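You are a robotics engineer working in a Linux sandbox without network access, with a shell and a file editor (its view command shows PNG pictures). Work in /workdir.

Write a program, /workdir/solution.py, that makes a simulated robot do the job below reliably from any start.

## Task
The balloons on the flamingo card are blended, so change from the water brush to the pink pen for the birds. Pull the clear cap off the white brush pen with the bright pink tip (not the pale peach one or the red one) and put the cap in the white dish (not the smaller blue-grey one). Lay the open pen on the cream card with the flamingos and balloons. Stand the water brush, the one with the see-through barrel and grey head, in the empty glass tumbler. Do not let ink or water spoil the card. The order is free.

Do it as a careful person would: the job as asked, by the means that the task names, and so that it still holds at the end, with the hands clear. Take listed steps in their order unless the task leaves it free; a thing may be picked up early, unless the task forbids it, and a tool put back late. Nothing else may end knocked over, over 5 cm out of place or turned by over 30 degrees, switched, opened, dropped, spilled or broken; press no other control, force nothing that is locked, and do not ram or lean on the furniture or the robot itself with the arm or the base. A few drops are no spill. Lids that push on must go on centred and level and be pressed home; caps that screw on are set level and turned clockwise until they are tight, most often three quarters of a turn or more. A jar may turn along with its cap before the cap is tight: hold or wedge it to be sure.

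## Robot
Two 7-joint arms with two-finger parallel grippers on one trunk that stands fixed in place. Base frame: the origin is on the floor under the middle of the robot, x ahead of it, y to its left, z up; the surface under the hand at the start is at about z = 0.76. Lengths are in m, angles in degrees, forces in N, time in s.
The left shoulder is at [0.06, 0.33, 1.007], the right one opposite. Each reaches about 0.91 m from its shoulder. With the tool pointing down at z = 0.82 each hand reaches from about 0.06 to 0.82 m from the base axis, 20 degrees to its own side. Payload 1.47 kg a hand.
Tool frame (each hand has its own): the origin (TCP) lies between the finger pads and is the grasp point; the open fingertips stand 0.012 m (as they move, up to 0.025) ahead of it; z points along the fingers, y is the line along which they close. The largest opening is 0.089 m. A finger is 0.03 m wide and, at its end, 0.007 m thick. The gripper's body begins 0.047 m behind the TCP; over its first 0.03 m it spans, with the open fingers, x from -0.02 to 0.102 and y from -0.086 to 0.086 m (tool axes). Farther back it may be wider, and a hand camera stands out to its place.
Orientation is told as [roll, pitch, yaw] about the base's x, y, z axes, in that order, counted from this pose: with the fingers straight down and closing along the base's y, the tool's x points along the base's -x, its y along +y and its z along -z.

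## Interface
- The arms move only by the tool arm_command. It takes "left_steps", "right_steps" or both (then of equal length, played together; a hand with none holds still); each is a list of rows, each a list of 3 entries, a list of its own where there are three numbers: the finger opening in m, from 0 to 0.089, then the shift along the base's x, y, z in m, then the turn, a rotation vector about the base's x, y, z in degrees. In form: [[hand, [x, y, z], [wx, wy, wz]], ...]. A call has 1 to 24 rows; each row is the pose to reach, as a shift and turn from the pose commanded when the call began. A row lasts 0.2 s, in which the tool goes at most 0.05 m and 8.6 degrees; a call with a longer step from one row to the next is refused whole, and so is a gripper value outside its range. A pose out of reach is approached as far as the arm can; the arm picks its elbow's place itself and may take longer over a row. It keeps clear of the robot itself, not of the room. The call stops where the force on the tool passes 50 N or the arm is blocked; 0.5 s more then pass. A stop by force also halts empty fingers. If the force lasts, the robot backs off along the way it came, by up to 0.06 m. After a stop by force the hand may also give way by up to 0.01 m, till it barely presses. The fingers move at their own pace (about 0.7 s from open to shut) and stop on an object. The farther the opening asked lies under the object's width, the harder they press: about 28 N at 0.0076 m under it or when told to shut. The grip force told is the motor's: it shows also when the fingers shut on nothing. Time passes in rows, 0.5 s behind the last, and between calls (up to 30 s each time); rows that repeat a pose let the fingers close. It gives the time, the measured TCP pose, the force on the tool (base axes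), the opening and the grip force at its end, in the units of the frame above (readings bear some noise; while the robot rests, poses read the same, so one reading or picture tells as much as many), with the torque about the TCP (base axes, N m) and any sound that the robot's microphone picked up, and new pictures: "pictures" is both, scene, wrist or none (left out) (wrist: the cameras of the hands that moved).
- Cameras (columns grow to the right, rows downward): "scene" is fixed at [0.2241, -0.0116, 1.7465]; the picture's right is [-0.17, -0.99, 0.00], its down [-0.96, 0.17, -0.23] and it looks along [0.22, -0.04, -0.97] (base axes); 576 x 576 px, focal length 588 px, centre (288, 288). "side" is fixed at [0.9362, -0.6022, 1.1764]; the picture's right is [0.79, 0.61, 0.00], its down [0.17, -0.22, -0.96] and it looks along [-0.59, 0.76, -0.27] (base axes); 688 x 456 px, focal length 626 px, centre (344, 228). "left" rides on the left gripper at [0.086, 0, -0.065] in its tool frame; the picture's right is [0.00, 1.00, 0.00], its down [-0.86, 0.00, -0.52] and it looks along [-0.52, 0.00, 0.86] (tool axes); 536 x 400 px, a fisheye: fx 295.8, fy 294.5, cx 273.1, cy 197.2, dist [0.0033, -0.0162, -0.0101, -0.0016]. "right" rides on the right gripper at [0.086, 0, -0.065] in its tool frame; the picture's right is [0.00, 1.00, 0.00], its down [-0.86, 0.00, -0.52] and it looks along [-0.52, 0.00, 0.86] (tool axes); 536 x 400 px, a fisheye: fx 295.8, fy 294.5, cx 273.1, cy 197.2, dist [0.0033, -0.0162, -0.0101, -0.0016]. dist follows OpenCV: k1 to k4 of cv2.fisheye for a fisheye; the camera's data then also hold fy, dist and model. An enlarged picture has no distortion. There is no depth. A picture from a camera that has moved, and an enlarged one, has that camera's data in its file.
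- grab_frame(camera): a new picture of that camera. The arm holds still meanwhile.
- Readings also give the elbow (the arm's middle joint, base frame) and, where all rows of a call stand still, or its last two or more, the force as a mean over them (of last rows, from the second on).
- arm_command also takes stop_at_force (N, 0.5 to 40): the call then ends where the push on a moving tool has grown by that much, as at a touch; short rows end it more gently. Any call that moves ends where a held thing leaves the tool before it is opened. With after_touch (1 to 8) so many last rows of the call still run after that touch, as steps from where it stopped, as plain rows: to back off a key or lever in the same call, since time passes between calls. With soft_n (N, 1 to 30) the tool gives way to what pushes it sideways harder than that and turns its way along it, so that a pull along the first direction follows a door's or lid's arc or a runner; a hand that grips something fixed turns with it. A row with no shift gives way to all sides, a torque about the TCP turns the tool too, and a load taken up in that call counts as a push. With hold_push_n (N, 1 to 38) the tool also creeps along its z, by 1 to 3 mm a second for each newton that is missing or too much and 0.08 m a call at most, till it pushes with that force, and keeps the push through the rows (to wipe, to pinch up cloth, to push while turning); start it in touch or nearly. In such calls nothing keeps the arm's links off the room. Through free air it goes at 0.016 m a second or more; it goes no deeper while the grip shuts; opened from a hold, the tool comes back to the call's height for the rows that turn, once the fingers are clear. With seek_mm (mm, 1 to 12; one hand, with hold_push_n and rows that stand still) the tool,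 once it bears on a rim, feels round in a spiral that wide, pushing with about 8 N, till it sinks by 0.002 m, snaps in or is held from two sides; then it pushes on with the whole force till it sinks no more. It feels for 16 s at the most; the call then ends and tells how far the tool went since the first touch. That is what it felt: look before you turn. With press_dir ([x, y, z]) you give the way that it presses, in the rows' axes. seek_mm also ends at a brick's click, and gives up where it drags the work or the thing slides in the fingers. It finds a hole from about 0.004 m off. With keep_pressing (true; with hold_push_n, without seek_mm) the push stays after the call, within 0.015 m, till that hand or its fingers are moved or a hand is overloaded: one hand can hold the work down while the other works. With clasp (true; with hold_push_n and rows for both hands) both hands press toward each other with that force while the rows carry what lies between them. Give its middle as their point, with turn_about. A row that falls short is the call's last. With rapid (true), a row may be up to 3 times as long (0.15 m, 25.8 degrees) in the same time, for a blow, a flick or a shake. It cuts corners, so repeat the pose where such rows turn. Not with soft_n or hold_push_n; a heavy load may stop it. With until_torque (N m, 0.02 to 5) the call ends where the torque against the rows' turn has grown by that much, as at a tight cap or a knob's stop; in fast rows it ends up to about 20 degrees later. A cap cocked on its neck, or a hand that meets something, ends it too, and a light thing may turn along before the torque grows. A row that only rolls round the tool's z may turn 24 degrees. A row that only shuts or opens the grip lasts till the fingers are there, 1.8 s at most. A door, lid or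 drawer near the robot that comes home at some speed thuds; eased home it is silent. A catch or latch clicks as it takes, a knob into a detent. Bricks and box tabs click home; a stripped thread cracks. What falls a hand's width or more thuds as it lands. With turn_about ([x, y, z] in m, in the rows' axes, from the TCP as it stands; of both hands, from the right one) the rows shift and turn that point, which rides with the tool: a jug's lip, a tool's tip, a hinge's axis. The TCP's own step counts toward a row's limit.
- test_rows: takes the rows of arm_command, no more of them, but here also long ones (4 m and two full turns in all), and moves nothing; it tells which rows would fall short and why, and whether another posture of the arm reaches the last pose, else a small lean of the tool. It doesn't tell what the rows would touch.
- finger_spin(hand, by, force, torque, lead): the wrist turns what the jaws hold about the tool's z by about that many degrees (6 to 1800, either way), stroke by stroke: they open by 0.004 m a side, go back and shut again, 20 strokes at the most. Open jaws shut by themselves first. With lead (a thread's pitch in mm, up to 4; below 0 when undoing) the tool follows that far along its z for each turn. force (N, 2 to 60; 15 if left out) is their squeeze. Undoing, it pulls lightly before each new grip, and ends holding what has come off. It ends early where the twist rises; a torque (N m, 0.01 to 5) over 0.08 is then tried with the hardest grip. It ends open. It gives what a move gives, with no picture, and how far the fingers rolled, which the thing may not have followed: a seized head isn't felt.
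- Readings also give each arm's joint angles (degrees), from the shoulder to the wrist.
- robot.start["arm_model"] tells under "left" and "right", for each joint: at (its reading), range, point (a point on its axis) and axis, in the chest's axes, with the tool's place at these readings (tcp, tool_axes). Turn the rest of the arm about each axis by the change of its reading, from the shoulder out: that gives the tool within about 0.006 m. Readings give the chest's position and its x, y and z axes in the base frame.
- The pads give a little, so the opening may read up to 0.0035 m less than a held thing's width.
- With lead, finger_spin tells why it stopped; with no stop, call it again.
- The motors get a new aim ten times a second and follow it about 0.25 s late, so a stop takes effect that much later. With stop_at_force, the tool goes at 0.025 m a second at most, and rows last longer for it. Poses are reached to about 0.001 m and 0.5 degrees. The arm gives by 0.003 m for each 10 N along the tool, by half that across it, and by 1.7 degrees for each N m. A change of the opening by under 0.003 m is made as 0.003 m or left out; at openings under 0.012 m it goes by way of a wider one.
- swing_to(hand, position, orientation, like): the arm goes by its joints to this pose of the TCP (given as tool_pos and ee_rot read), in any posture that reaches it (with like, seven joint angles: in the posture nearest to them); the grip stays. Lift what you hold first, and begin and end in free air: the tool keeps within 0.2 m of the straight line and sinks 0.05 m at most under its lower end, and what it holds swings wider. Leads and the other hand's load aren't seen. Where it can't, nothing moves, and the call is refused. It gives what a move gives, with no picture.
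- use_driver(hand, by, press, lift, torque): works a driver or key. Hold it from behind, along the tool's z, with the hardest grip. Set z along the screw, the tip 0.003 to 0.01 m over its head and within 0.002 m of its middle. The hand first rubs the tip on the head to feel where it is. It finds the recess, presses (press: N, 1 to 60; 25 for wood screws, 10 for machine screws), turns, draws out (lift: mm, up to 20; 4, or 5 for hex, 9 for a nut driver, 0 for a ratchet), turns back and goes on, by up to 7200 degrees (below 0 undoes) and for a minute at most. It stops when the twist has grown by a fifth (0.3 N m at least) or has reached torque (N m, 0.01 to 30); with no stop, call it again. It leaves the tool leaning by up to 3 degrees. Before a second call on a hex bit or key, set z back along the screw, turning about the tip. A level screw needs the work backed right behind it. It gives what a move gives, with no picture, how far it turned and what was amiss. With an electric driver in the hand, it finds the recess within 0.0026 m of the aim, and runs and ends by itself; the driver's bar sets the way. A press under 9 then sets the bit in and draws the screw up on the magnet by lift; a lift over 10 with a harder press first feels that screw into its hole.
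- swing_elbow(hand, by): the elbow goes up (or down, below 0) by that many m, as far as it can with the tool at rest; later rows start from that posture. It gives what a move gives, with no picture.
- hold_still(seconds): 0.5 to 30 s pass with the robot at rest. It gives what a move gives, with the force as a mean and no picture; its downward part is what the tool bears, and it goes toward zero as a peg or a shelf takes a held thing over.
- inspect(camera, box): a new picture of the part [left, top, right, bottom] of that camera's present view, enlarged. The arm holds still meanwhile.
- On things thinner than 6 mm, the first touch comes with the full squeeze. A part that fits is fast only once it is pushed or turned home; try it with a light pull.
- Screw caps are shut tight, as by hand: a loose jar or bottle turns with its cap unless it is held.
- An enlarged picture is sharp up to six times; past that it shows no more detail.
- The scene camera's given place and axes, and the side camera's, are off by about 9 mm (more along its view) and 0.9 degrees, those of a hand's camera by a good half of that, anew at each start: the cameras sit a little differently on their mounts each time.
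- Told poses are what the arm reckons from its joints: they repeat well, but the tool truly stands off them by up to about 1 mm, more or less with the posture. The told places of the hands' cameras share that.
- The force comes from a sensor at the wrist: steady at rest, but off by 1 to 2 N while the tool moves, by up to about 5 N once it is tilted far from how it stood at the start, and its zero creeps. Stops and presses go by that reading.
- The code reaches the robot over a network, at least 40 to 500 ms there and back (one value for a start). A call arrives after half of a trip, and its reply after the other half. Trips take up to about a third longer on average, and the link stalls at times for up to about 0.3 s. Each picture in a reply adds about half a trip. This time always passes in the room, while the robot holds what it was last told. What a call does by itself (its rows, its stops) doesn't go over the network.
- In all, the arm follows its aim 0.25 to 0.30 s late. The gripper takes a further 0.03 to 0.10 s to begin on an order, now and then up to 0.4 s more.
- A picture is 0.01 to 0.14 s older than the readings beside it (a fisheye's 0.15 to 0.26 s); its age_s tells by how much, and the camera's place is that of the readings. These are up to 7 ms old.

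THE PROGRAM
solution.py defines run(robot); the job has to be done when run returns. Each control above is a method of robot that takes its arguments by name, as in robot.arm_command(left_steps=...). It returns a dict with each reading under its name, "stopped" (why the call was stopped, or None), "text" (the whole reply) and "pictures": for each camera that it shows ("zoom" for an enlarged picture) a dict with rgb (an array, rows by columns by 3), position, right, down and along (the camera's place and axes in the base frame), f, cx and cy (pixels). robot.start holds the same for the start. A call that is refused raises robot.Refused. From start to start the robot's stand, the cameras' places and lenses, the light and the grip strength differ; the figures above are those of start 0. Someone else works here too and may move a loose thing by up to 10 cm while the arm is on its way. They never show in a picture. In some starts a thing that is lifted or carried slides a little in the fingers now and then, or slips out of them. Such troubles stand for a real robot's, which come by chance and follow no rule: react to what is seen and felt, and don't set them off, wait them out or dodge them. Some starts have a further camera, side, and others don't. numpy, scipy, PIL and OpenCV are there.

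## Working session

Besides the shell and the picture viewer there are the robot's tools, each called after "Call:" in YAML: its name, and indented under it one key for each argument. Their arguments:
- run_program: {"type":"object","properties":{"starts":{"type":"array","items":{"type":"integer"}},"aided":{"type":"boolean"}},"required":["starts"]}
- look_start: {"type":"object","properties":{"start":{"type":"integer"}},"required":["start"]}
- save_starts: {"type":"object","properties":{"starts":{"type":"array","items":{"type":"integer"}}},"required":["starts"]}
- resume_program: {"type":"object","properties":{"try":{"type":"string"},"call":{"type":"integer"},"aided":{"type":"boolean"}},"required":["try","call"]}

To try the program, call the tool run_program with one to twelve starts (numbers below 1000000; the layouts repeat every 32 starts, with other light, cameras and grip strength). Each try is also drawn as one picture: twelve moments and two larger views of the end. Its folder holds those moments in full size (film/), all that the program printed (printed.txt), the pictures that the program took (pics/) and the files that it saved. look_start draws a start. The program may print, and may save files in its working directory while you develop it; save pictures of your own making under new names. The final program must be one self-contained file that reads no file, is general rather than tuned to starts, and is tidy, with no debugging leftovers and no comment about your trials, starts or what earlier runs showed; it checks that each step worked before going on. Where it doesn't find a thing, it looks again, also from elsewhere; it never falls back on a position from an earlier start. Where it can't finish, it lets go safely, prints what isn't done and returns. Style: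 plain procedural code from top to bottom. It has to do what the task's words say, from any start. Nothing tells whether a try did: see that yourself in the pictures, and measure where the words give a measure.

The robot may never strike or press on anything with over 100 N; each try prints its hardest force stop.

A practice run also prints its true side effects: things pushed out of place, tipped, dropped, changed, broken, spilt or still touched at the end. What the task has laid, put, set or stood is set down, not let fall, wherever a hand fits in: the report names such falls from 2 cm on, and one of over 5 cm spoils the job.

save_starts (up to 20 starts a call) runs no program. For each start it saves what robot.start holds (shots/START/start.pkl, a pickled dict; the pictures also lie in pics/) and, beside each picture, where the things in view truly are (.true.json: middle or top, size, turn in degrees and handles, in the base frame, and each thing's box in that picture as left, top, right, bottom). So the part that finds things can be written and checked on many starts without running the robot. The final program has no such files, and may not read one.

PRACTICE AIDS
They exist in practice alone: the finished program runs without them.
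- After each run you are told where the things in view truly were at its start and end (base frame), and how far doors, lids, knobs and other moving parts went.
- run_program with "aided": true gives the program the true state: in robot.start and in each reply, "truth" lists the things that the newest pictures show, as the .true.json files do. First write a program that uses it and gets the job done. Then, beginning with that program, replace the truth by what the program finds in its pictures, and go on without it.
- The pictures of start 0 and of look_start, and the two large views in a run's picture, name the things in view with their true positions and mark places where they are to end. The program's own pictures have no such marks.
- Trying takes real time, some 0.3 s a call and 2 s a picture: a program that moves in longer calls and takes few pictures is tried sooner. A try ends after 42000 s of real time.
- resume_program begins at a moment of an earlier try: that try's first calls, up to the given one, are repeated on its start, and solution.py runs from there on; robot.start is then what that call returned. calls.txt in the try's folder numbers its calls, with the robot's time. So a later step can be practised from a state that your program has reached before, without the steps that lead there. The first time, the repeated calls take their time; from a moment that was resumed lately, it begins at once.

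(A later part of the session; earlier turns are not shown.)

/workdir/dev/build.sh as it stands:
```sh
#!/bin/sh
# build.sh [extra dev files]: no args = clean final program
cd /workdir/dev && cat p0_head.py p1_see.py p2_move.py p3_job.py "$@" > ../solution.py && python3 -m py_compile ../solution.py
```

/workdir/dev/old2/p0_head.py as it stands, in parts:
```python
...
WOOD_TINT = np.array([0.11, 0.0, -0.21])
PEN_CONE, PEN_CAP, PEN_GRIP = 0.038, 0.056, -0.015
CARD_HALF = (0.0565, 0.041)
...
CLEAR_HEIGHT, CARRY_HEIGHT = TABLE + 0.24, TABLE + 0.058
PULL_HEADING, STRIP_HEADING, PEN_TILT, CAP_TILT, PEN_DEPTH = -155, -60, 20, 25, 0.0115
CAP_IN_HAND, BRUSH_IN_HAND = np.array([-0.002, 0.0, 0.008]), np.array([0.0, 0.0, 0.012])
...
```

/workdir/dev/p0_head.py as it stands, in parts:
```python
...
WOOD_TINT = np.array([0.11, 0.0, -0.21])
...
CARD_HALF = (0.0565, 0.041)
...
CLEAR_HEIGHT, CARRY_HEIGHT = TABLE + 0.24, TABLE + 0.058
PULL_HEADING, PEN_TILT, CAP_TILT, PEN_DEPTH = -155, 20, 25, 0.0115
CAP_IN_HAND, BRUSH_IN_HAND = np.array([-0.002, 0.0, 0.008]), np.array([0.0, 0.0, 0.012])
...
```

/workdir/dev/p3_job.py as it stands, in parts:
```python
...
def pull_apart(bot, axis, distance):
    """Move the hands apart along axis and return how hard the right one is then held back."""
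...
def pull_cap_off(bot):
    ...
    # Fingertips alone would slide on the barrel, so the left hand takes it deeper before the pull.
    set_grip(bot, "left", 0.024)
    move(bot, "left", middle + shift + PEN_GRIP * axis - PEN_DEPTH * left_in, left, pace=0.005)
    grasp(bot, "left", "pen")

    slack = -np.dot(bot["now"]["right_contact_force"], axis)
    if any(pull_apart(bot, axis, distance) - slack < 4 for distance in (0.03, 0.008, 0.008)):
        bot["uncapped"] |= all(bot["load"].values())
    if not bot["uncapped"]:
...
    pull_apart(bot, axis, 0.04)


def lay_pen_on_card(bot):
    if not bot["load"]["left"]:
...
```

```bash
cd /workdir; cat dev/p3_job.py; cat dev/trace.py dev/x_cfg.py dev/x_force.py
```

```text
# ---------------------------------------------------------------- the job

def pick_up_lying(bot, hand, thing, along, attitude_for, seen_as=None):
    """Pinch a thing that lies flat, at this distance from its middle along its heading."""
    def pose_over(place, heading):
        return at_height(place + along * level(heading), TABLE + 0.12), attitude_for(place, heading)

    over, attitude = pose_over(*locate(bot, seen_as or thing))
    swing(bot, hand, at_height(over, CLEAR_HEIGHT), attitude)
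    set_grip(bot, hand, 0.045)
    over, attitude = pose_over(*home_in(bot, hand, seen_as or thing, pose_over))
    set_grip(bot, hand, WIDTH[thing] + 0.016)
    bottom = TABLE + finger_drop(attitude[1])
    on_card = "card" in bot["places"] and apart(over, bot["places"]["card"][0]) < 0.075
    move(bot, hand, at_height(over, bottom + 0.04), attitude)
    if move(bot, hand, at_height(over, bottom + (0.0065 if on_card else -0.008)), attitude, pace=0.003, touch=3):
        if place_of(bot, hand)[2] > bottom + 0.011:
            raise RuntimeError(f"something keeps the fingers from the {thing}")
        move(bot, hand, place_of(bot, hand) + 0.001 * UP, attitude)
    grasp(bot, hand, thing)
    move(bot, hand, at_height(over, CARRY_HEIGHT), attitude, pace=0.01)


def brush_attitude(place):
    """The right hand's attitude for holding the upright brush by its head, with the camera seeing the barrel."""
    return outward("right", place) + 145, -20, 0


def pick_up_standing_brush(bot):
    """Take the brush by its head: a squeeze on the barrel would press water out."""
    def pose_over(place, _):
        return at_height(place, MAT + BRUSH_LENGTH + 0.05), brush_attitude(place)

    set_grip(bot, "right", 0.05)
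    foot, _ = home_in(bot, "right", "standing brush", pose_over, radius=0.03)
    attitude = brush_attitude(foot)
    grip = foot + BRUSH_GRIP * UP - tool_axes(attitude) @ BRUSH_IN_HAND
    move(bot, "right", grip + 0.075 * UP, attitude)
    move(bot, "right", grip, attitude)
    grasp(bot, "right", "brush")
    move(bot, "right", grip + (TUMBLER_RIM + 0.016) * UP, attitude)


def raise_fallen_brush(bot):
    """Take the lying brush by its head and tip the hand till the brush hangs upright."""
    stand_aside(bot, "left")
    pick_up_lying(bot, "right", "brush", BRUSH_GRIP - BRUSH_LENGTH / 2, lambda _, heading: (heading, 0, 0), "lying brush")
    lift(bot, "right", CLEAR_HEIGHT)
    heading = outward("right", bot["places"]["tumbler"][0]) + 60
    move(bot, "right", place_of(bot, "right"), (heading, 0, 0))
    move(bot, "right", place_of(bot, "right"), (heading, 85, 0))


def brush_is_in_tumbler(bot):
    """Look into the tumbler, from a second side if need be."""
    tumbler, _ = locate(bot, "tumbler")
    for turn in (0, -60):
        swing(bot, "right", at_height(tumbler, CLEAR_HEIGHT), np.add(brush_attitude(tumbler), (turn, 0, 0)))
        views = look(bot, "right")
        if spot(bot, views, "tumbler", tumbler, 0.13) and brush_in_tumbler_score(views, bot["places"]["tumbler"][0]) > 0.55:
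            return True
    return False


def stand_brush_in_tumbler(bot):
    if not bot["load"]["right"]:
        if "brush" in bot["places"] and brush_is_in_tumbler(bot):
            return
        views = survey(bot)
        for thing in ("tumbler", "dish", "card", "pen"):
            spot(bot, views, thing)
        locate(bot, "tumbler")
        if spot(bot, views, "standing brush"):
            pick_up_standing_brush(bot)
        elif spot(bot, views, "lying brush"):
            raise_fallen_brush(bot)
        else:
            raise RuntimeError("the water brush was not found")
    attitude = attitude_of(bot, "right")
    floor = TABLE + TUMBLER_FLOOR + BRUSH_GRIP - (tool_axes(attitude) @ BRUSH_IN_HAND)[2]

    def pose_over(place, _):
        return at_height(place - tool_axes(attitude) @ BRUSH_IN_HAND, floor + TUMBLER_RIM + 0.009), attitude

    tumbler = locate(bot, "tumbler")
    if attitude[1] < 45:
        tumbler = home_in(bot, "right", "tumbler", pose_over)
    over, _ = pose_over(*tumbler)
    move(bot, "right", over, attitude)
    if not move(bot, "right", at_height(over, floor + 0.015), attitude, pace=0.005, touch=4):
        move(bot, "right", at_height(over, floor - 0.012), attitude, pace=0.002, touch=3)
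    if place_of(bot, "right")[2] > floor + 0.04:
        move(bot, "right", over, attitude, pace=0.01)
        del bot["places"]["tumbler"]
        raise RuntimeError("the water brush did not go into the tumbler")
    set_grip(bot, "right", 0.03)
    move(bot, "right", over, attitude)
    if not brush_is_in_tumbler(bot):
        raise RuntimeError("the water brush is not seen in the tumbler")


def pull_apart(bot, axis, distance):
    """Move the hands apart along axis and return how hard the right one is then held back."""
    shares = np.minimum(np.arange(1, 9) / 6, 1)
    rows = {hand + "_steps": [[0.0, (-side * share * distance / 2 * axis).tolist(), [0, 0, 0]] for share in shares]
            for hand, side in SIDE.items()}
    take_reply(bot, bot["robot"].arm_command(**rows))
    return -np.dot(bot["now"]["right_contact_force"], axis)


def strip_cap_off(bot, free):
    """For a cap that holds harder than the pads: the left fingertips pin the barrel to the table,
    and the right fingers, sprung over the barrel, draw the cap off by its rim."""
    put_down(bot, "left", free, (STRIP_HEADING, PEN_TILT, 0))
    if not spot(bot, look(bot, "left"), "pen", free, 0.06):
        raise RuntimeError("the pen is not seen where it was laid")
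    pen, heading = bot["places"]["pen"]
    axis, left, right = level(heading), (heading, 45, 0), (heading, -20, 0)
    pin = at_height(pen - 0.06 * axis, TABLE + WIDTH["pen"] + finger_drop(left[1]))
    set_grip(bot, "left", 0.0)
    move(bot, "left", pin + 0.015 * UP, left)
    if not move(bot, "left", pin - 0.007 * UP, left, pace=0.003, touch=3):
        raise RuntimeError("the fingertips missed the barrel")
    swing(bot, "right", at_height(pen + 0.1 * axis, CLEAR_HEIGHT), right)
    set_grip(bot, "right", 0.007)
    bottom = TABLE + finger_drop(right[1])
    move(bot, "right", at_height(pen + 0.03 * axis, bottom + 0.04), right)
    take_reply(bot, bot["robot"].arm_command(left_steps=[[0.0, [0, 0, 0], [0, 0, 0]]] * 8, hold_push_n=30,
                                             press_dir=[0, 0, -1], keep_pressing=True))
    score, pen, _ = fit(look(bot, "right"), pen_tip_shape, pen, 0.012, [heading])
    if score < 0.75:
        raise RuntimeError("the pen's pink tip is not seen under the right hand")
    move(bot, "right", at_height(pen + 0.008 * axis, bottom + 0.012), right)
    for shift in [-0.011 * UP] + [0.018 * axis] * 6:
        rows = [[0.007, (share * shift).tolist(), [0, 0, 0]] for share in np.linspace(0.1, 1, 10)]
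        take_reply(bot, bot["robot"].arm_command(right_steps=rows))
        if bot["uncapped"]:
            move(bot, "right", at_height(pen + 0.1 * axis, bottom + 0.002), right, pace=0.003)
            return
    raise RuntimeError("the cap did not come loose")


def pull_cap_off(bot):
    """Over the bare table between tumbler and dish, the left hand holds the barrel and the right one pulls the cap."""
    if bot["uncapped"]:
        return
    if bot["load"]["right"] == "cap" and bot["load"]["left"]:
        set_grip(bot, "right", 0.035)
    put_back(bot, "right")
    tumbler, dish = locate(bot, "tumbler")[0], locate(bot, "dish")[0]
    locate(bot, "pen")
    swing(bot, "right", at_height(tumbler + [0, -0.06, 0], CLEAR_HEIGHT + 0.04), (PULL_HEADING + 180, 0, 0))
    set_grip(bot, "right", 0.035)
    if not bot["load"]["left"]:
        pick_up_lying(bot, "left", "pen", PEN_GRIP, lambda _, heading: (heading, PEN_TILT, 0))

    # The hands lean away from each other, both about the pen's axis and along it.
    axis = level(PULL_HEADING)
    left, right = (PULL_HEADING, PEN_TILT, 30), (PULL_HEADING + 180, CAP_TILT, 30)
    left_in, right_in = (tool_axes((heading, 0, roll))[:, 2] for heading, _, roll in (left, right))
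    free = at_height(tumbler + 0.62 * (dish - tumbler) - [0.02, 0, 0], TABLE)
    move(bot, "left", at_height(free, CARRY_HEIGHT), left)
    middle = at_height(free, CARRY_HEIGHT) + 0.02 * left_in - PEN_GRIP * axis
    grip = middle + PEN_CAP * axis - tool_axes(right) @ CAP_IN_HAND
    move(bot, "right", grip - 0.2 * right_in + 0.06 * axis, (right[0], 10, 30), pace=0.03)
    move(bot, "right", grip - 0.12 * right_in + 0.05 * axis, right, pace=0.03)
    move(bot, "right", grip - 0.04 * right_in, right, pace=0.03)

    plane = np.array([axis, left_in])
    score, seen, turn = fit(look(bot, "right"), pen_tip_shape, middle, 0.035, range(-18, 19, 6), plane)
    if score < 0.75 or not bot["load"]["left"]:
        raise RuntimeError("the pen's pink tip is not seen in the left hand")
    shift = seen + PEN_CONE * (level(turn)[:2] @ plane - axis) - middle
    move(bot, "right", grip + shift - 0.03 * right_in, right)
    move(bot, "right", grip + shift, right, pace=0.01)
    grasp(bot, "right", "cap")

    # Fingertips alone would slide on the barrel, so the left hand takes it deeper before the pull.
    set_grip(bot, "left", 0.024)
    move(bot, "left", middle + shift + PEN_GRIP * axis - PEN_DEPTH * left_in, left, pace=0.005)
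    grasp(bot, "left", "pen")

    slack = -np.dot(bot["now"]["right_contact_force"], axis)
    if any(pull_apart(bot, axis, distance) - slack < 4 for distance in (0.03, 0.008, 0.008)):
        bot["uncapped"] |= all(bot["load"].values())
    if bot["uncapped"]:
        pull_apart(bot, axis, 0.04)
    elif bot["load"]["left"]:
        set_grip(bot, "right", 0.035)
        clear_hands(bot)
        strip_cap_off(bot, free)
    else:
        raise RuntimeError("the barrel slid out of the fingers before the cap came loose")


def lay_pen_on_card(bot):
    if not bot["load"]["left"]:
        if bot["load"]["right"]:
            raise RuntimeError("the pen is not in the hand")
        bot["places"].pop("pen", None)
        if apart(locate(bot, "pen")[0], locate(bot, "card")[0]) < 0.022:
            return
        stand_aside(bot, "right")
        pick_up_lying(bot, "left", "pen", PEN_GRIP, lambda _, heading: (heading, PEN_TILT, 0))
    elif abs(attitude_of(bot, "left")[2]) > 10:
        away = at_height(place_of(bot, "left") + [0.08, -0.015, 0], CARRY_HEIGHT)
        move(bot, "left", away, (PULL_HEADING + 10, PEN_TILT, 0))

    # Lengthwise and centred, the pen's wet tip lies beyond the card's edge.
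    def pose_over(place, heading):
        heading = facing_out("left", place, heading)
        return at_height(place + PEN_GRIP * level(heading), CARRY_HEIGHT), (heading, PEN_TILT, 0)

    card, _ = locate(bot, "card")
    move(bot, "left", place_of(bot, "left"), (outward("left", card), PEN_TILT, 0))
    card, heading = home_in(bot, "left", "card", pose_over)
    over, attitude = pose_over(card, heading)
    move(bot, "left", over, attitude)

    # The fingers stop just short of the card: a touch would drag it.
    move(bot, "left", at_height(over, MAT + finger_drop(PEN_TILT) + 0.0025), attitude, pace=0.004, touch=2.5)
    set_grip(bot, "left", 0.017)
    move(bot, "left", at_height(over, TABLE + 0.11), attitude, pace=0.01)
    if not spot(bot, look(bot, "left"), "pen", card, 0.02):
        raise RuntimeError("the pen is not seen on the card")


def cap_is_in_dish(bot, hand):
    dish, _ = bot["places"]["dish"]
    move(bot, hand, at_height(dish, TABLE + 0.12), (attitude_of(bot, hand)[0], CAP_TILT, 0))
    near = at_height(dish, TABLE + DISH_FLOOR + 0.005)
    return fit(look(bot, hand), cap_on_white_shape, near, 0.025, range(0, 180, 10))[0] > 0.92


def put_cap_in_dish(bot):
    hand = "right" if bot["load"]["right"] == "cap" else "left"
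    if not bot["load"][hand]:
        lost, _ = bot["places"].get("cap", (WORK_MIDDLE, 0))
        found = any(spot(bot, survey(bot), "cap", lost, radius) for radius in (0.2, WORK_RADIUS))
        dish, _ = locate(bot, "dish")
        stand_aside(bot, "right")
        if not found:
            swing(bot, hand, at_height(dish, CLEAR_HEIGHT), (outward(hand, dish) - 120, CAP_TILT, 0))
            if cap_is_in_dish(bot, hand):
                return
            raise RuntimeError("the cap was not found")
        pick_up_lying(bot, hand, "cap", 0, lambda place, heading: (facing_out(hand, place, heading), 0, 0))
    elif bot["load"][hand] != "cap":
        raise RuntimeError("no hand is free for the cap")
    dish, _ = locate(bot, "dish")
    stand_aside(bot, "left" if hand == "right" else "right")
    attitude = (outward(hand, dish), CAP_TILT if hand == "right" else 0, 0)

    # The rim is crossed high enough for a cap that has slid and hangs by its end.
    def pose_over(place, _):
        return at_height(place, TABLE + 0.12), attitude

    move(bot, hand, *pose_over(dish + 0.09 * level(bearing(place_of(bot, hand) - dish)), 0))
    over, _ = pose_over(*home_in(bot, hand, "dish", pose_over))
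    move(bot, hand, over, attitude)
    move(bot, hand, at_height(over, TABLE + finger_drop(attitude[1])), attitude, pace=0.004, touch=3)
    set_grip(bot, hand, 0.02)
    move(bot, hand, over, attitude, pace=0.015)
    if not cap_is_in_dish(bot, hand):
        raise RuntimeError("the cap is not seen in the dish")


def put_back(bot, hand):
    """Set whatever the hand still holds down where it was taken."""
    if bot["load"][hand]:
        put_down(bot, hand, *bot["taken from"][hand])
    clear_hands(bot)


def attempt(bot, step, *arguments):
    """Run a step; return None if it worked, else what went wrong."""
    try:
        return step(bot, *arguments)
    except (RuntimeError, bot["robot"].Refused) as trouble:
        return str(trouble)


def run(robot):
    bot = {"robot": robot, "now": robot.start, "grip": dict.fromkeys(SIDE, WIDE_OPEN), "load": dict.fromkeys(SIDE),
           "taken from": {}, "shift": {}, "places": {}, "surveys": 0, "uncapped": False}
    undone = dict.fromkeys((stand_brush_in_tumbler, pull_cap_off, lay_pen_on_card, put_cap_in_dish), "the cap is still on")
    for step in [stand_brush_in_tumbler] * 4 + [pull_cap_off] * 4 + [lay_pen_on_card, put_cap_in_dish] * 4:
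        if step in undone and (bot["uncapped"] or step in (stand_brush_in_tumbler, pull_cap_off)):
            undone[step] = attempt(bot, step)
            if undone[step] is None:
                del undone[step]
            attempt(bot, clear_hands)
    for hand in ("right", "left"):
        attempt(bot, put_back, hand)
    for step, reason in undone.items():
        print(f"Not done: {step.__name__.replace('_', ' ')} ({reason}).")


# ---- DEV TRACE
import pickle as _pk, time as _tm
np.set_printoptions(suppress=True, precision=3, linewidth=200)
_L=open('log.txt','w',buffering=1); _B={}; _V=[]; _T=[]
def _log(*a): print(_B['b']['now']['t'] if _B else '',*a,file=_L)
def _wrap(name,after):
    f=globals()[name]
    def g(*a,**k):
        if a and isinstance(a[0],dict) and 'robot' in a[0]: _B['b']=a[0]
        try: r=f(*a,**k)
        except Exception as e: _log('!!',name,e,(_B['b']['now']['stopped'] or '')[:90]); raise
        after(r,*a,**k); return r
    g.__name__=name; globals()[name]=g
def _mv(r,b,h,p,*a,**k): _log(' ',h,place_of(b,h),attitude_of(b,h).round(0),'T' if r else '','e',round(np.linalg.norm(place_of(b,h)-p)*1000,1),np.round(b['now'][h+'_joint angles']).astype(int),b['now'][h+'_opening'],b['now'].get('heard') or '')
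_wrap('move',_mv); _wrap('swing',_mv)
_wrap('grasp',lambda r,b,h,t:_log('grasp',t,b['now'][h+'_opening'],b['now'][h+'_finger_force'],b['now'][h+'_contact_force']))
_wrap('pull_apart',lambda r,b,a,d:_log('pull',d,round(r,1),b['now'].get('heard'),b['now']['stopped'],b['load']))
_wrap('mount_shift',lambda r,p:_log('shift',r*1000))
_wrap('fit',lambda r,v,s,*a,**k:_log('fit',s.__name__,len(v),round(r[0],2),r[1],r[2]))
_wrap('brush_in_tumbler_score',lambda r,*a:_log('fit in_tumbler 1',round(r,2)))
def _at(r,b,s,*a):
    _log('==',s.__name__,r,'call',_N[0]); _S[_N[0]]=_pk.dumps({k:v for k,v in b.items() if k not in('robot','now')})
    if r: _T.append(r)
_wrap('attempt',_at)
_fs=find_standing_brush
def _fs2(v,*a): r=_fs(v,*a); _log('fit standing',len(v),round(r[0],2),r[1]); return r
FINDERS['standing brush']=(_fs2,*FINDERS['standing brush'][1:])
_wrap('make_view',lambda r,*a:_V.append((_B['b']['now']['t'],*a)))
_run=run; _N=[0]; _S={}; _HOOK=[]
class _Proxy:
    def __init__(s,r): s.r=r; s.start=r.start; s.Refused=r.Refused
    def __getattr__(s,n):
        def f(**k):
            for h in _HOOK: h(s.r,n,k)
            r=getattr(s.r,n)(**k); _N[0]+=1
            if r.get('stopped') and 'as was asked' not in r['stopped'] or r.get('heard'): _log('  call',_N[0],r.get('heard'),r.get('stopped'),r.get('left_opening'),r.get('right_opening'))
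            return r
        return f
def run(robot):
    try: _run(_Proxy(robot))
    finally:
        _pk.dump(_V,open('views.pkl','wb')); _pk.dump(_S,open('states.pkl','wb'))
        if _T: print(_T)


WHAT={}; TIGHT=True


# ---- DEV: forced drops at random moments
_PLAN={}
def _hook(robot,n,k):
    if n!='arm_command' or not _B or 'stop_at_force' in k: return
    b=_B['b']
    hs=[h for h in SIDE if h+'_steps' in k]
    if len(hs)!=1: return
    h=hs[0]; th=b['load'][h]; rows=k[h+'_steps']
    key=th if th!='pen' else ('open' if b['uncapped'] else 'capped')
    if key not in _PLAN or (th=='cap' and not b['uncapped']): return
    last=np.zeros(3)
    for i,r in enumerate(rows):
        _PLAN[key]-=np.linalg.norm(np.array(r[1])-last); last=np.array(r[1])
        if _PLAN[key]<0:
            i=min(i,17); del _PLAN[key]; rows=[list(r) for r in rows[:i+4]]; rows+=[list(rows[-1]) for _ in range(i+7-len(rows))]
            for r in rows[i:i+3]: r[0]=WIDTH[th]+0.009
            k[h+'_steps']=rows; _log('** FORCED DROP',key,place_of(b,h)+last); return
_HOOK.append(_hook); _run2=run
def run(robot):
    rng=np.random.default_rng(int(robot.start['pictures']['left']['rgb'].sum()))
    for key,far in WHAT.items(): _PLAN[key]=rng.uniform(*far)
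    if TIGHT:
        globals()['pull_apart']=lambda b,a,d:20
    print({k:round(v,2) for k,v in _PLAN.items()})
    _run2(robot)
```

```bash
cd /workdir; mkdir -p dev/old2; cp dev/p*.py dev/old2/; python3 - <<'E'
import re
s=open('dev/p3_job.py').read()
a=s.index('def strip_cap_off'); b=s.index('def pull_cap_off')
s=s[:a]+s[b:]
old=s[s.index('    if bot["uncapped"]:\n        pull_apart(bot, axis, 0.04)'):s.index('def lay_pen_on_card')]
new='''    if not bot["uncapped"]:
        raise RuntimeError("the fingers slid before the cap came loose")
    pull_apart(bot, axis, 0.04)


'''
s=s.replace(old,new)
open('dev/p3_job.py','w').write(s)
h=open('dev/p0_head.py').read()
h=h.replace("PULL_HEADING, STRIP_HEADING, PEN_TILT, CAP_TILT, PEN_DEPTH = -155, -60, 20, 25, 0.0115","PULL_HEADING, PEN_TILT, CAP_TILT, PEN_DEPTH = -155, 20, 25, 0.0115")
h=h.replace("PEN_CONE, PEN_CAP, PEN_GRIP = 0.038, 0.056, -0.015","PEN_CONE, PEN_CAP, PEN_GRIP = 0.038, 0.046, -0.025")
open('dev/p0_head.py','w').write(h)
E
dev/build.sh trace.py; cat runs/018_start110/log.txt | grep -E "pull|grasp"
```

```text
57.2 grasp brush 0.0144 21.2 [-0.2, 1.0, -0.4]
108.7 grasp pen 0.0101 21.1 [0.0, 0.2, -0.1]
126.5 grasp cap 0.0125 21.2 [0.2, 0.6, -0.6]
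131.7 grasp pen 0.0101 21.0 [0.0, 0.6, 0.4]
134.1 pull 0.03 18.0 None None {'left': 'pen', 'right': 'cap'}
136.6 pull 0.008 14.6 None None {'left': 'pen', 'right': 'cap'}
139.1 pull 0.008 20.0 None None {'left': 'pen', 'right': 'cap'}
142.2 == pull_cap_off the cap held and the fingers slid
163.6 grasp cap 0.0125 21.2 [0.6, -1.2, -0.8]
168.6 grasp pen 0.0101 20.8 [0.0, 1.1, 0.7]
171.1 pull 0.03 15.8 None None {'left': 'pen', 'right': 'cap'}
173.5 pull 0.008 16.7 None None {'left': 'pen', 'right': 'cap'}
176.0 pull 0.008 18.1 None None {'left': 'pen', 'right': 'cap'}
179.2 == pull_cap_off the cap held and the fingers slid
200.2 grasp cap 0.0125 20.7 [1.4, -1.0, -1.0]
205.2 grasp pen 0.0101 21.3 [-0.2, 0.8, 0.5]
207.7 pull 0.03 16.6 None None {'left': 'pen', 'right': 'cap'}
210.2 pull 0.008 16.3 None None {'left': 'pen', 'right': 'cap'}
212.6 pull 0.008 17.3 None None {'left': 'pen', 'right': 'cap'}
215.9 == pull_cap_off the cap held and the fingers slid
237.2 grasp cap 0.0125 21.4 [1.0, -0.2, -0.9]
242.0 grasp pen 0.0101 20.4 [0.4, 0.6, 0.7]
244.4 pull 0.03 16.7 None None {'left': 'pen', 'right': 'cap'}
246.9 pull 0.008 20.6 None None {'left': 'pen', 'right': 'cap'}
249.4 pull 0.008 19.9 None None {'left': 'pen', 'right': 'cap'}
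252.4 == pull_cap_off the cap held and the fingers slid
```

Call:
run_program:
  starts: [110,104,102]

```text
start 110: the program ran to its end; ended at 196 s after 94 calls; force stops 0; side effects: none; picture: runs/033_start110/film.png
truly, at the start (base frame, m): foxglove brush pen middle [0.434, 0.094, 0.765], turned -90.0 degrees; flamingo card middle [0.769, 0.052, 0.765], its own corners [[0.707, 0.085, 0.765], [0.718, 0.003, 0.765], [0.83, 0.019, 0.765], [0.819, 0.1, 0.765]], 100% lying open; water brush middle [0.665, -0.055, 0.813], turned -90.0 degrees; tumbler middle [0.525, -0.14, 0.806], turned -90.0 degrees; brush head middle [0.665, -0.055, 0.881], turned -90.0 degrees; pen cap middle [0.38, 0.105, 0.766], turned -90.0 degrees; bead dish middle [0.525, 0.26, 0.776], turned -90.0 degrees; blank white card middle [0.667, -0.216, 0.765], its own corners [[0.625, -0.272, 0.765], [0.707, -0.273, 0.765], [0.709, -0.16, 0.765], [0.627, -0.159, 0.765]], 100% lying open; sponge middle [0.68, -0.375, 0.776]
truly, at the end (base frame, m): foxglove brush pen middle [0.769, 0.052, 0.77], turned -171.0 degrees; flamingo card middle [0.769, 0.052, 0.765], its own corners [[0.707, 0.085, 0.765], [0.718, 0.003, 0.765], [0.83, 0.019, 0.765], [0.819, 0.1, 0.765]], 100% lying open; water brush middle [0.525, -0.141, 0.82], turned -89.0 degrees; tumbler middle [0.525, -0.14, 0.806], turned -90.0 degrees; gift box lid middle [0.685, 0.48, 0.788], turned -94.0 degrees; gift box middle [0.685, 0.48, 0.776], turned -94.0 degrees; sponge middle [0.68, -0.375, 0.776]; pen cap middle [0.529, 0.265, 0.772], turned 143.0 degrees; bead dish middle [0.526, 0.26, 0.776], turned -90.0 degrees; blue card middle [0.685, 0.335, 0.76], its own corners [[0.626, 0.372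, 0.76], [0.631, 0.29, 0.76], [0.744, 0.298, 0.76], [0.739, 0.38, 0.76]], 100% lying open; brush head middle [0.525, -0.141, 0.888], turned -89.0 degrees

start 104: the program ran to its end; ended at 172 s after 93 calls; force stops 0; side effects: none; picture: runs/033_start104/film.png
truly, at the start (base frame, m): foxglove brush pen middle [0.434, 0.144, 0.765], turned -90.0 degrees; flamingo card middle [0.769, 0.102, 0.765], its own corners [[0.707, 0.135, 0.765], [0.718, 0.053, 0.765], [0.83, 0.069, 0.765], [0.819, 0.15, 0.765]], 100% lying open; water brush middle [0.665, -0.005, 0.813], turned -90.0 degrees; tumbler middle [0.525, -0.09, 0.806], turned -90.0 degrees; pen cap middle [0.38, 0.155, 0.766], turned -90.0 degrees; brush head middle [0.665, -0.005, 0.881], turned -90.0 degrees; bead dish middle [0.525, 0.31, 0.776], turned -90.0 degrees
truly, at the end (base frame, m): foxglove brush pen middle [0.771, 0.102, 0.77], turned 180.0 degrees; flamingo card middle [0.769, 0.102, 0.765], its own corners [[0.707, 0.135, 0.765], [0.718, 0.053, 0.765], [0.831, 0.069, 0.765], [0.819, 0.15, 0.765]], 100% lying open; water brush middle [0.524, -0.091, 0.82], turned -90.0 degrees; tumbler middle [0.525, -0.09, 0.806], turned -90.0 degrees; gift box lid middle [0.685, 0.53, 0.788], turned -94.0 degrees; gift box middle [0.685, 0.53, 0.776], turned -94.0 degrees; bead dish middle [0.525, 0.31, 0.776], turned -90.0 degrees; pen cap middle [0.525, 0.309, 0.772], turned 145.0 degrees; blue card middle [0.685, 0.385, 0.76], its own corners [[0.626, 0.422, 0.76], [0.631, 0.34, 0.76], [0.744, 0.348, 0.76], [0.739, 0.43, 0.76]], 100% lying open; sponge middle [0.68, -0.325, 0.776]; embossing folder middle [0.821, -0.6, 0.813], turned to -0.0 degrees (shut 0.0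, open 104.0)
truly, parts that move: embossing folder turns from 0 (shut) to 104 (open) degrees: -0 at the start, -0 to -0 on the way, -0 at the end

start 102: the program ran to its end; ended at 180 s after 93 calls; force stops 0; side effects: none; picture: runs/033_start102/film.png
truly, at the start (base frame, m): foxglove brush pen middle [0.434, 0.044, 0.765], turned -90.0 degrees; flamingo card middle [0.769, 0.002, 0.765], its own corners [[0.707, 0.035, 0.765], [0.718, -0.047, 0.765], [0.83, -0.031, 0.765], [0.819, 0.05, 0.765]], 100% lying open; water brush middle [0.665, -0.105, 0.813], turned -90.0 degrees; tumbler middle [0.525, -0.19, 0.806], turned -90.0 degrees; pen cap middle [0.38, 0.055, 0.766], turned -90.0 degrees; bead dish middle [0.525, 0.21, 0.776], turned -90.0 degrees; brush head middle [0.665, -0.105, 0.881], turned -90.0 degrees; pen cap middle [0.686, 0.146, 0.771], turned -105.0 degrees; pen cap middle [0.696, 0.1, 0.771], turned -103.0 degrees; pen cap middle [0.703, 0.154, 0.771], turned 72.0 degrees
truly, at the end (base frame, m): foxglove brush pen middle [0.77, 0.004, 0.77], turned 99.0 degrees; flamingo card middle [0.769, 0.002, 0.765], its own corners [[0.707, 0.035, 0.765], [0.718, -0.047, 0.765], [0.83, -0.031, 0.765], [0.819, 0.05, 0.765]], 100% lying open; water brush middle [0.523, -0.189, 0.82], turned -90.0 degrees; tumbler middle [0.525, -0.19, 0.806], turned -90.0 degrees; gift box lid middle [0.685, 0.43, 0.788], turned -94.0 degrees; sponge middle [0.68, -0.425, 0.776]; gift box middle [0.685, 0.43, 0.776], turned -94.0 degrees; brush head middle [0.523, -0.189, 0.888], turned -90.0 degrees; bead dish middle [0.525, 0.21, 0.776], turned -90.0 degrees; pen cap middle [0.524, 0.208, 0.772], turned 141.0 degrees
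```

```bash
cd /workdir; for s in 110 104 102; do echo $s; grep -E "pull|grasp|==|!!" runs/033_start$s/log.txt; done
```

```text
110
52.2 grasp brush 0.0144 21.0 [0.1, 0.9, -0.5]
75.9 == stand_brush_in_tumbler None call 38
82.5 == clear_hands None call 40
109.3 grasp pen 0.0097 21.0 [-0.2, 0.2, 0.2]
126.8 grasp cap 0.0125 20.7 [1.3, -1.4, -0.6]
131.8 grasp pen 0.0101 20.7 [-1.0, 3.3, 0.5]
134.2 pull 0.03 19.3 None None {'left': 'pen', 'right': 'cap'}
136.7 pull 0.008 0.4 pop None {'left': 'pen', 'right': 'cap'}
139.2 pull 0.04 0.5 None None {'left': 'pen', 'right': 'cap'}
139.2 == pull_cap_off None call 68
139.2 == clear_hands None call 68
160.8 == lay_pen_on_card None call 79
168.0 == clear_hands None call 81
188.3 == put_cap_in_dish None call 92
195.6 == clear_hands None call 94
195.6 == put_back None call 94
195.6 == put_back None call 94
104
46.6 grasp brush 0.0144 28.0 [-0.4, 0.0, -0.1]
67.7 == stand_brush_in_tumbler None call 38
73.2 == clear_hands None call 40
97.9 grasp pen 0.01 27.4 [0.3, -0.2, -0.2]
113.2 grasp cap 0.0124 28.6 [1.0, -2.2, 0.3]
117.6 grasp pen 0.01 28.3 [-0.7, 2.3, 0.3]
119.8 pull 0.03 -0.4 pop None {'left': 'pen', 'right': 'cap'}
122.1 pull 0.04 -0.3 None None {'left': 'pen', 'right': 'cap'}
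122.1 == pull_cap_off None call 67
122.1 == clear_hands None call 67
141.1 == lay_pen_on_card None call 78
148.0 == clear_hands None call 80
166.2 == put_cap_in_dish None call 91
172.2 == clear_hands None call 93
172.2 == put_back None call 93
172.2 == put_back None call 93
102
47.6 grasp brush 0.0139 28.0 [-0.1, -0.3, -0.5]
70.4 == stand_brush_in_tumbler None call 38
76.0 == clear_hands None call 40
100.5 grasp pen 0.0096 28.4 [0.1, -0.2, 0.0]
116.9 grasp cap 0.0124 28.1 [-0.1, -1.2, 0.2]
121.7 grasp pen 0.0099 28.0 [-0.5, 1.4, 0.6]
124.1 pull 0.03 -0.7 pop None {'left': 'pen', 'right': 'cap'}
126.5 pull 0.04 -0.6 None None {'left': 'pen', 'right': 'cap'}
126.5 == pull_cap_off None call 67
126.5 == clear_hands None call 67
146.8 == lay_pen_on_card None call 78
154.0 == clear_hands None call 80
173.7 == put_cap_in_dish None call 91
179.8 == clear_hands None call 93
179.8 == put_back None call 93
179.8 == put_back None call 93
```

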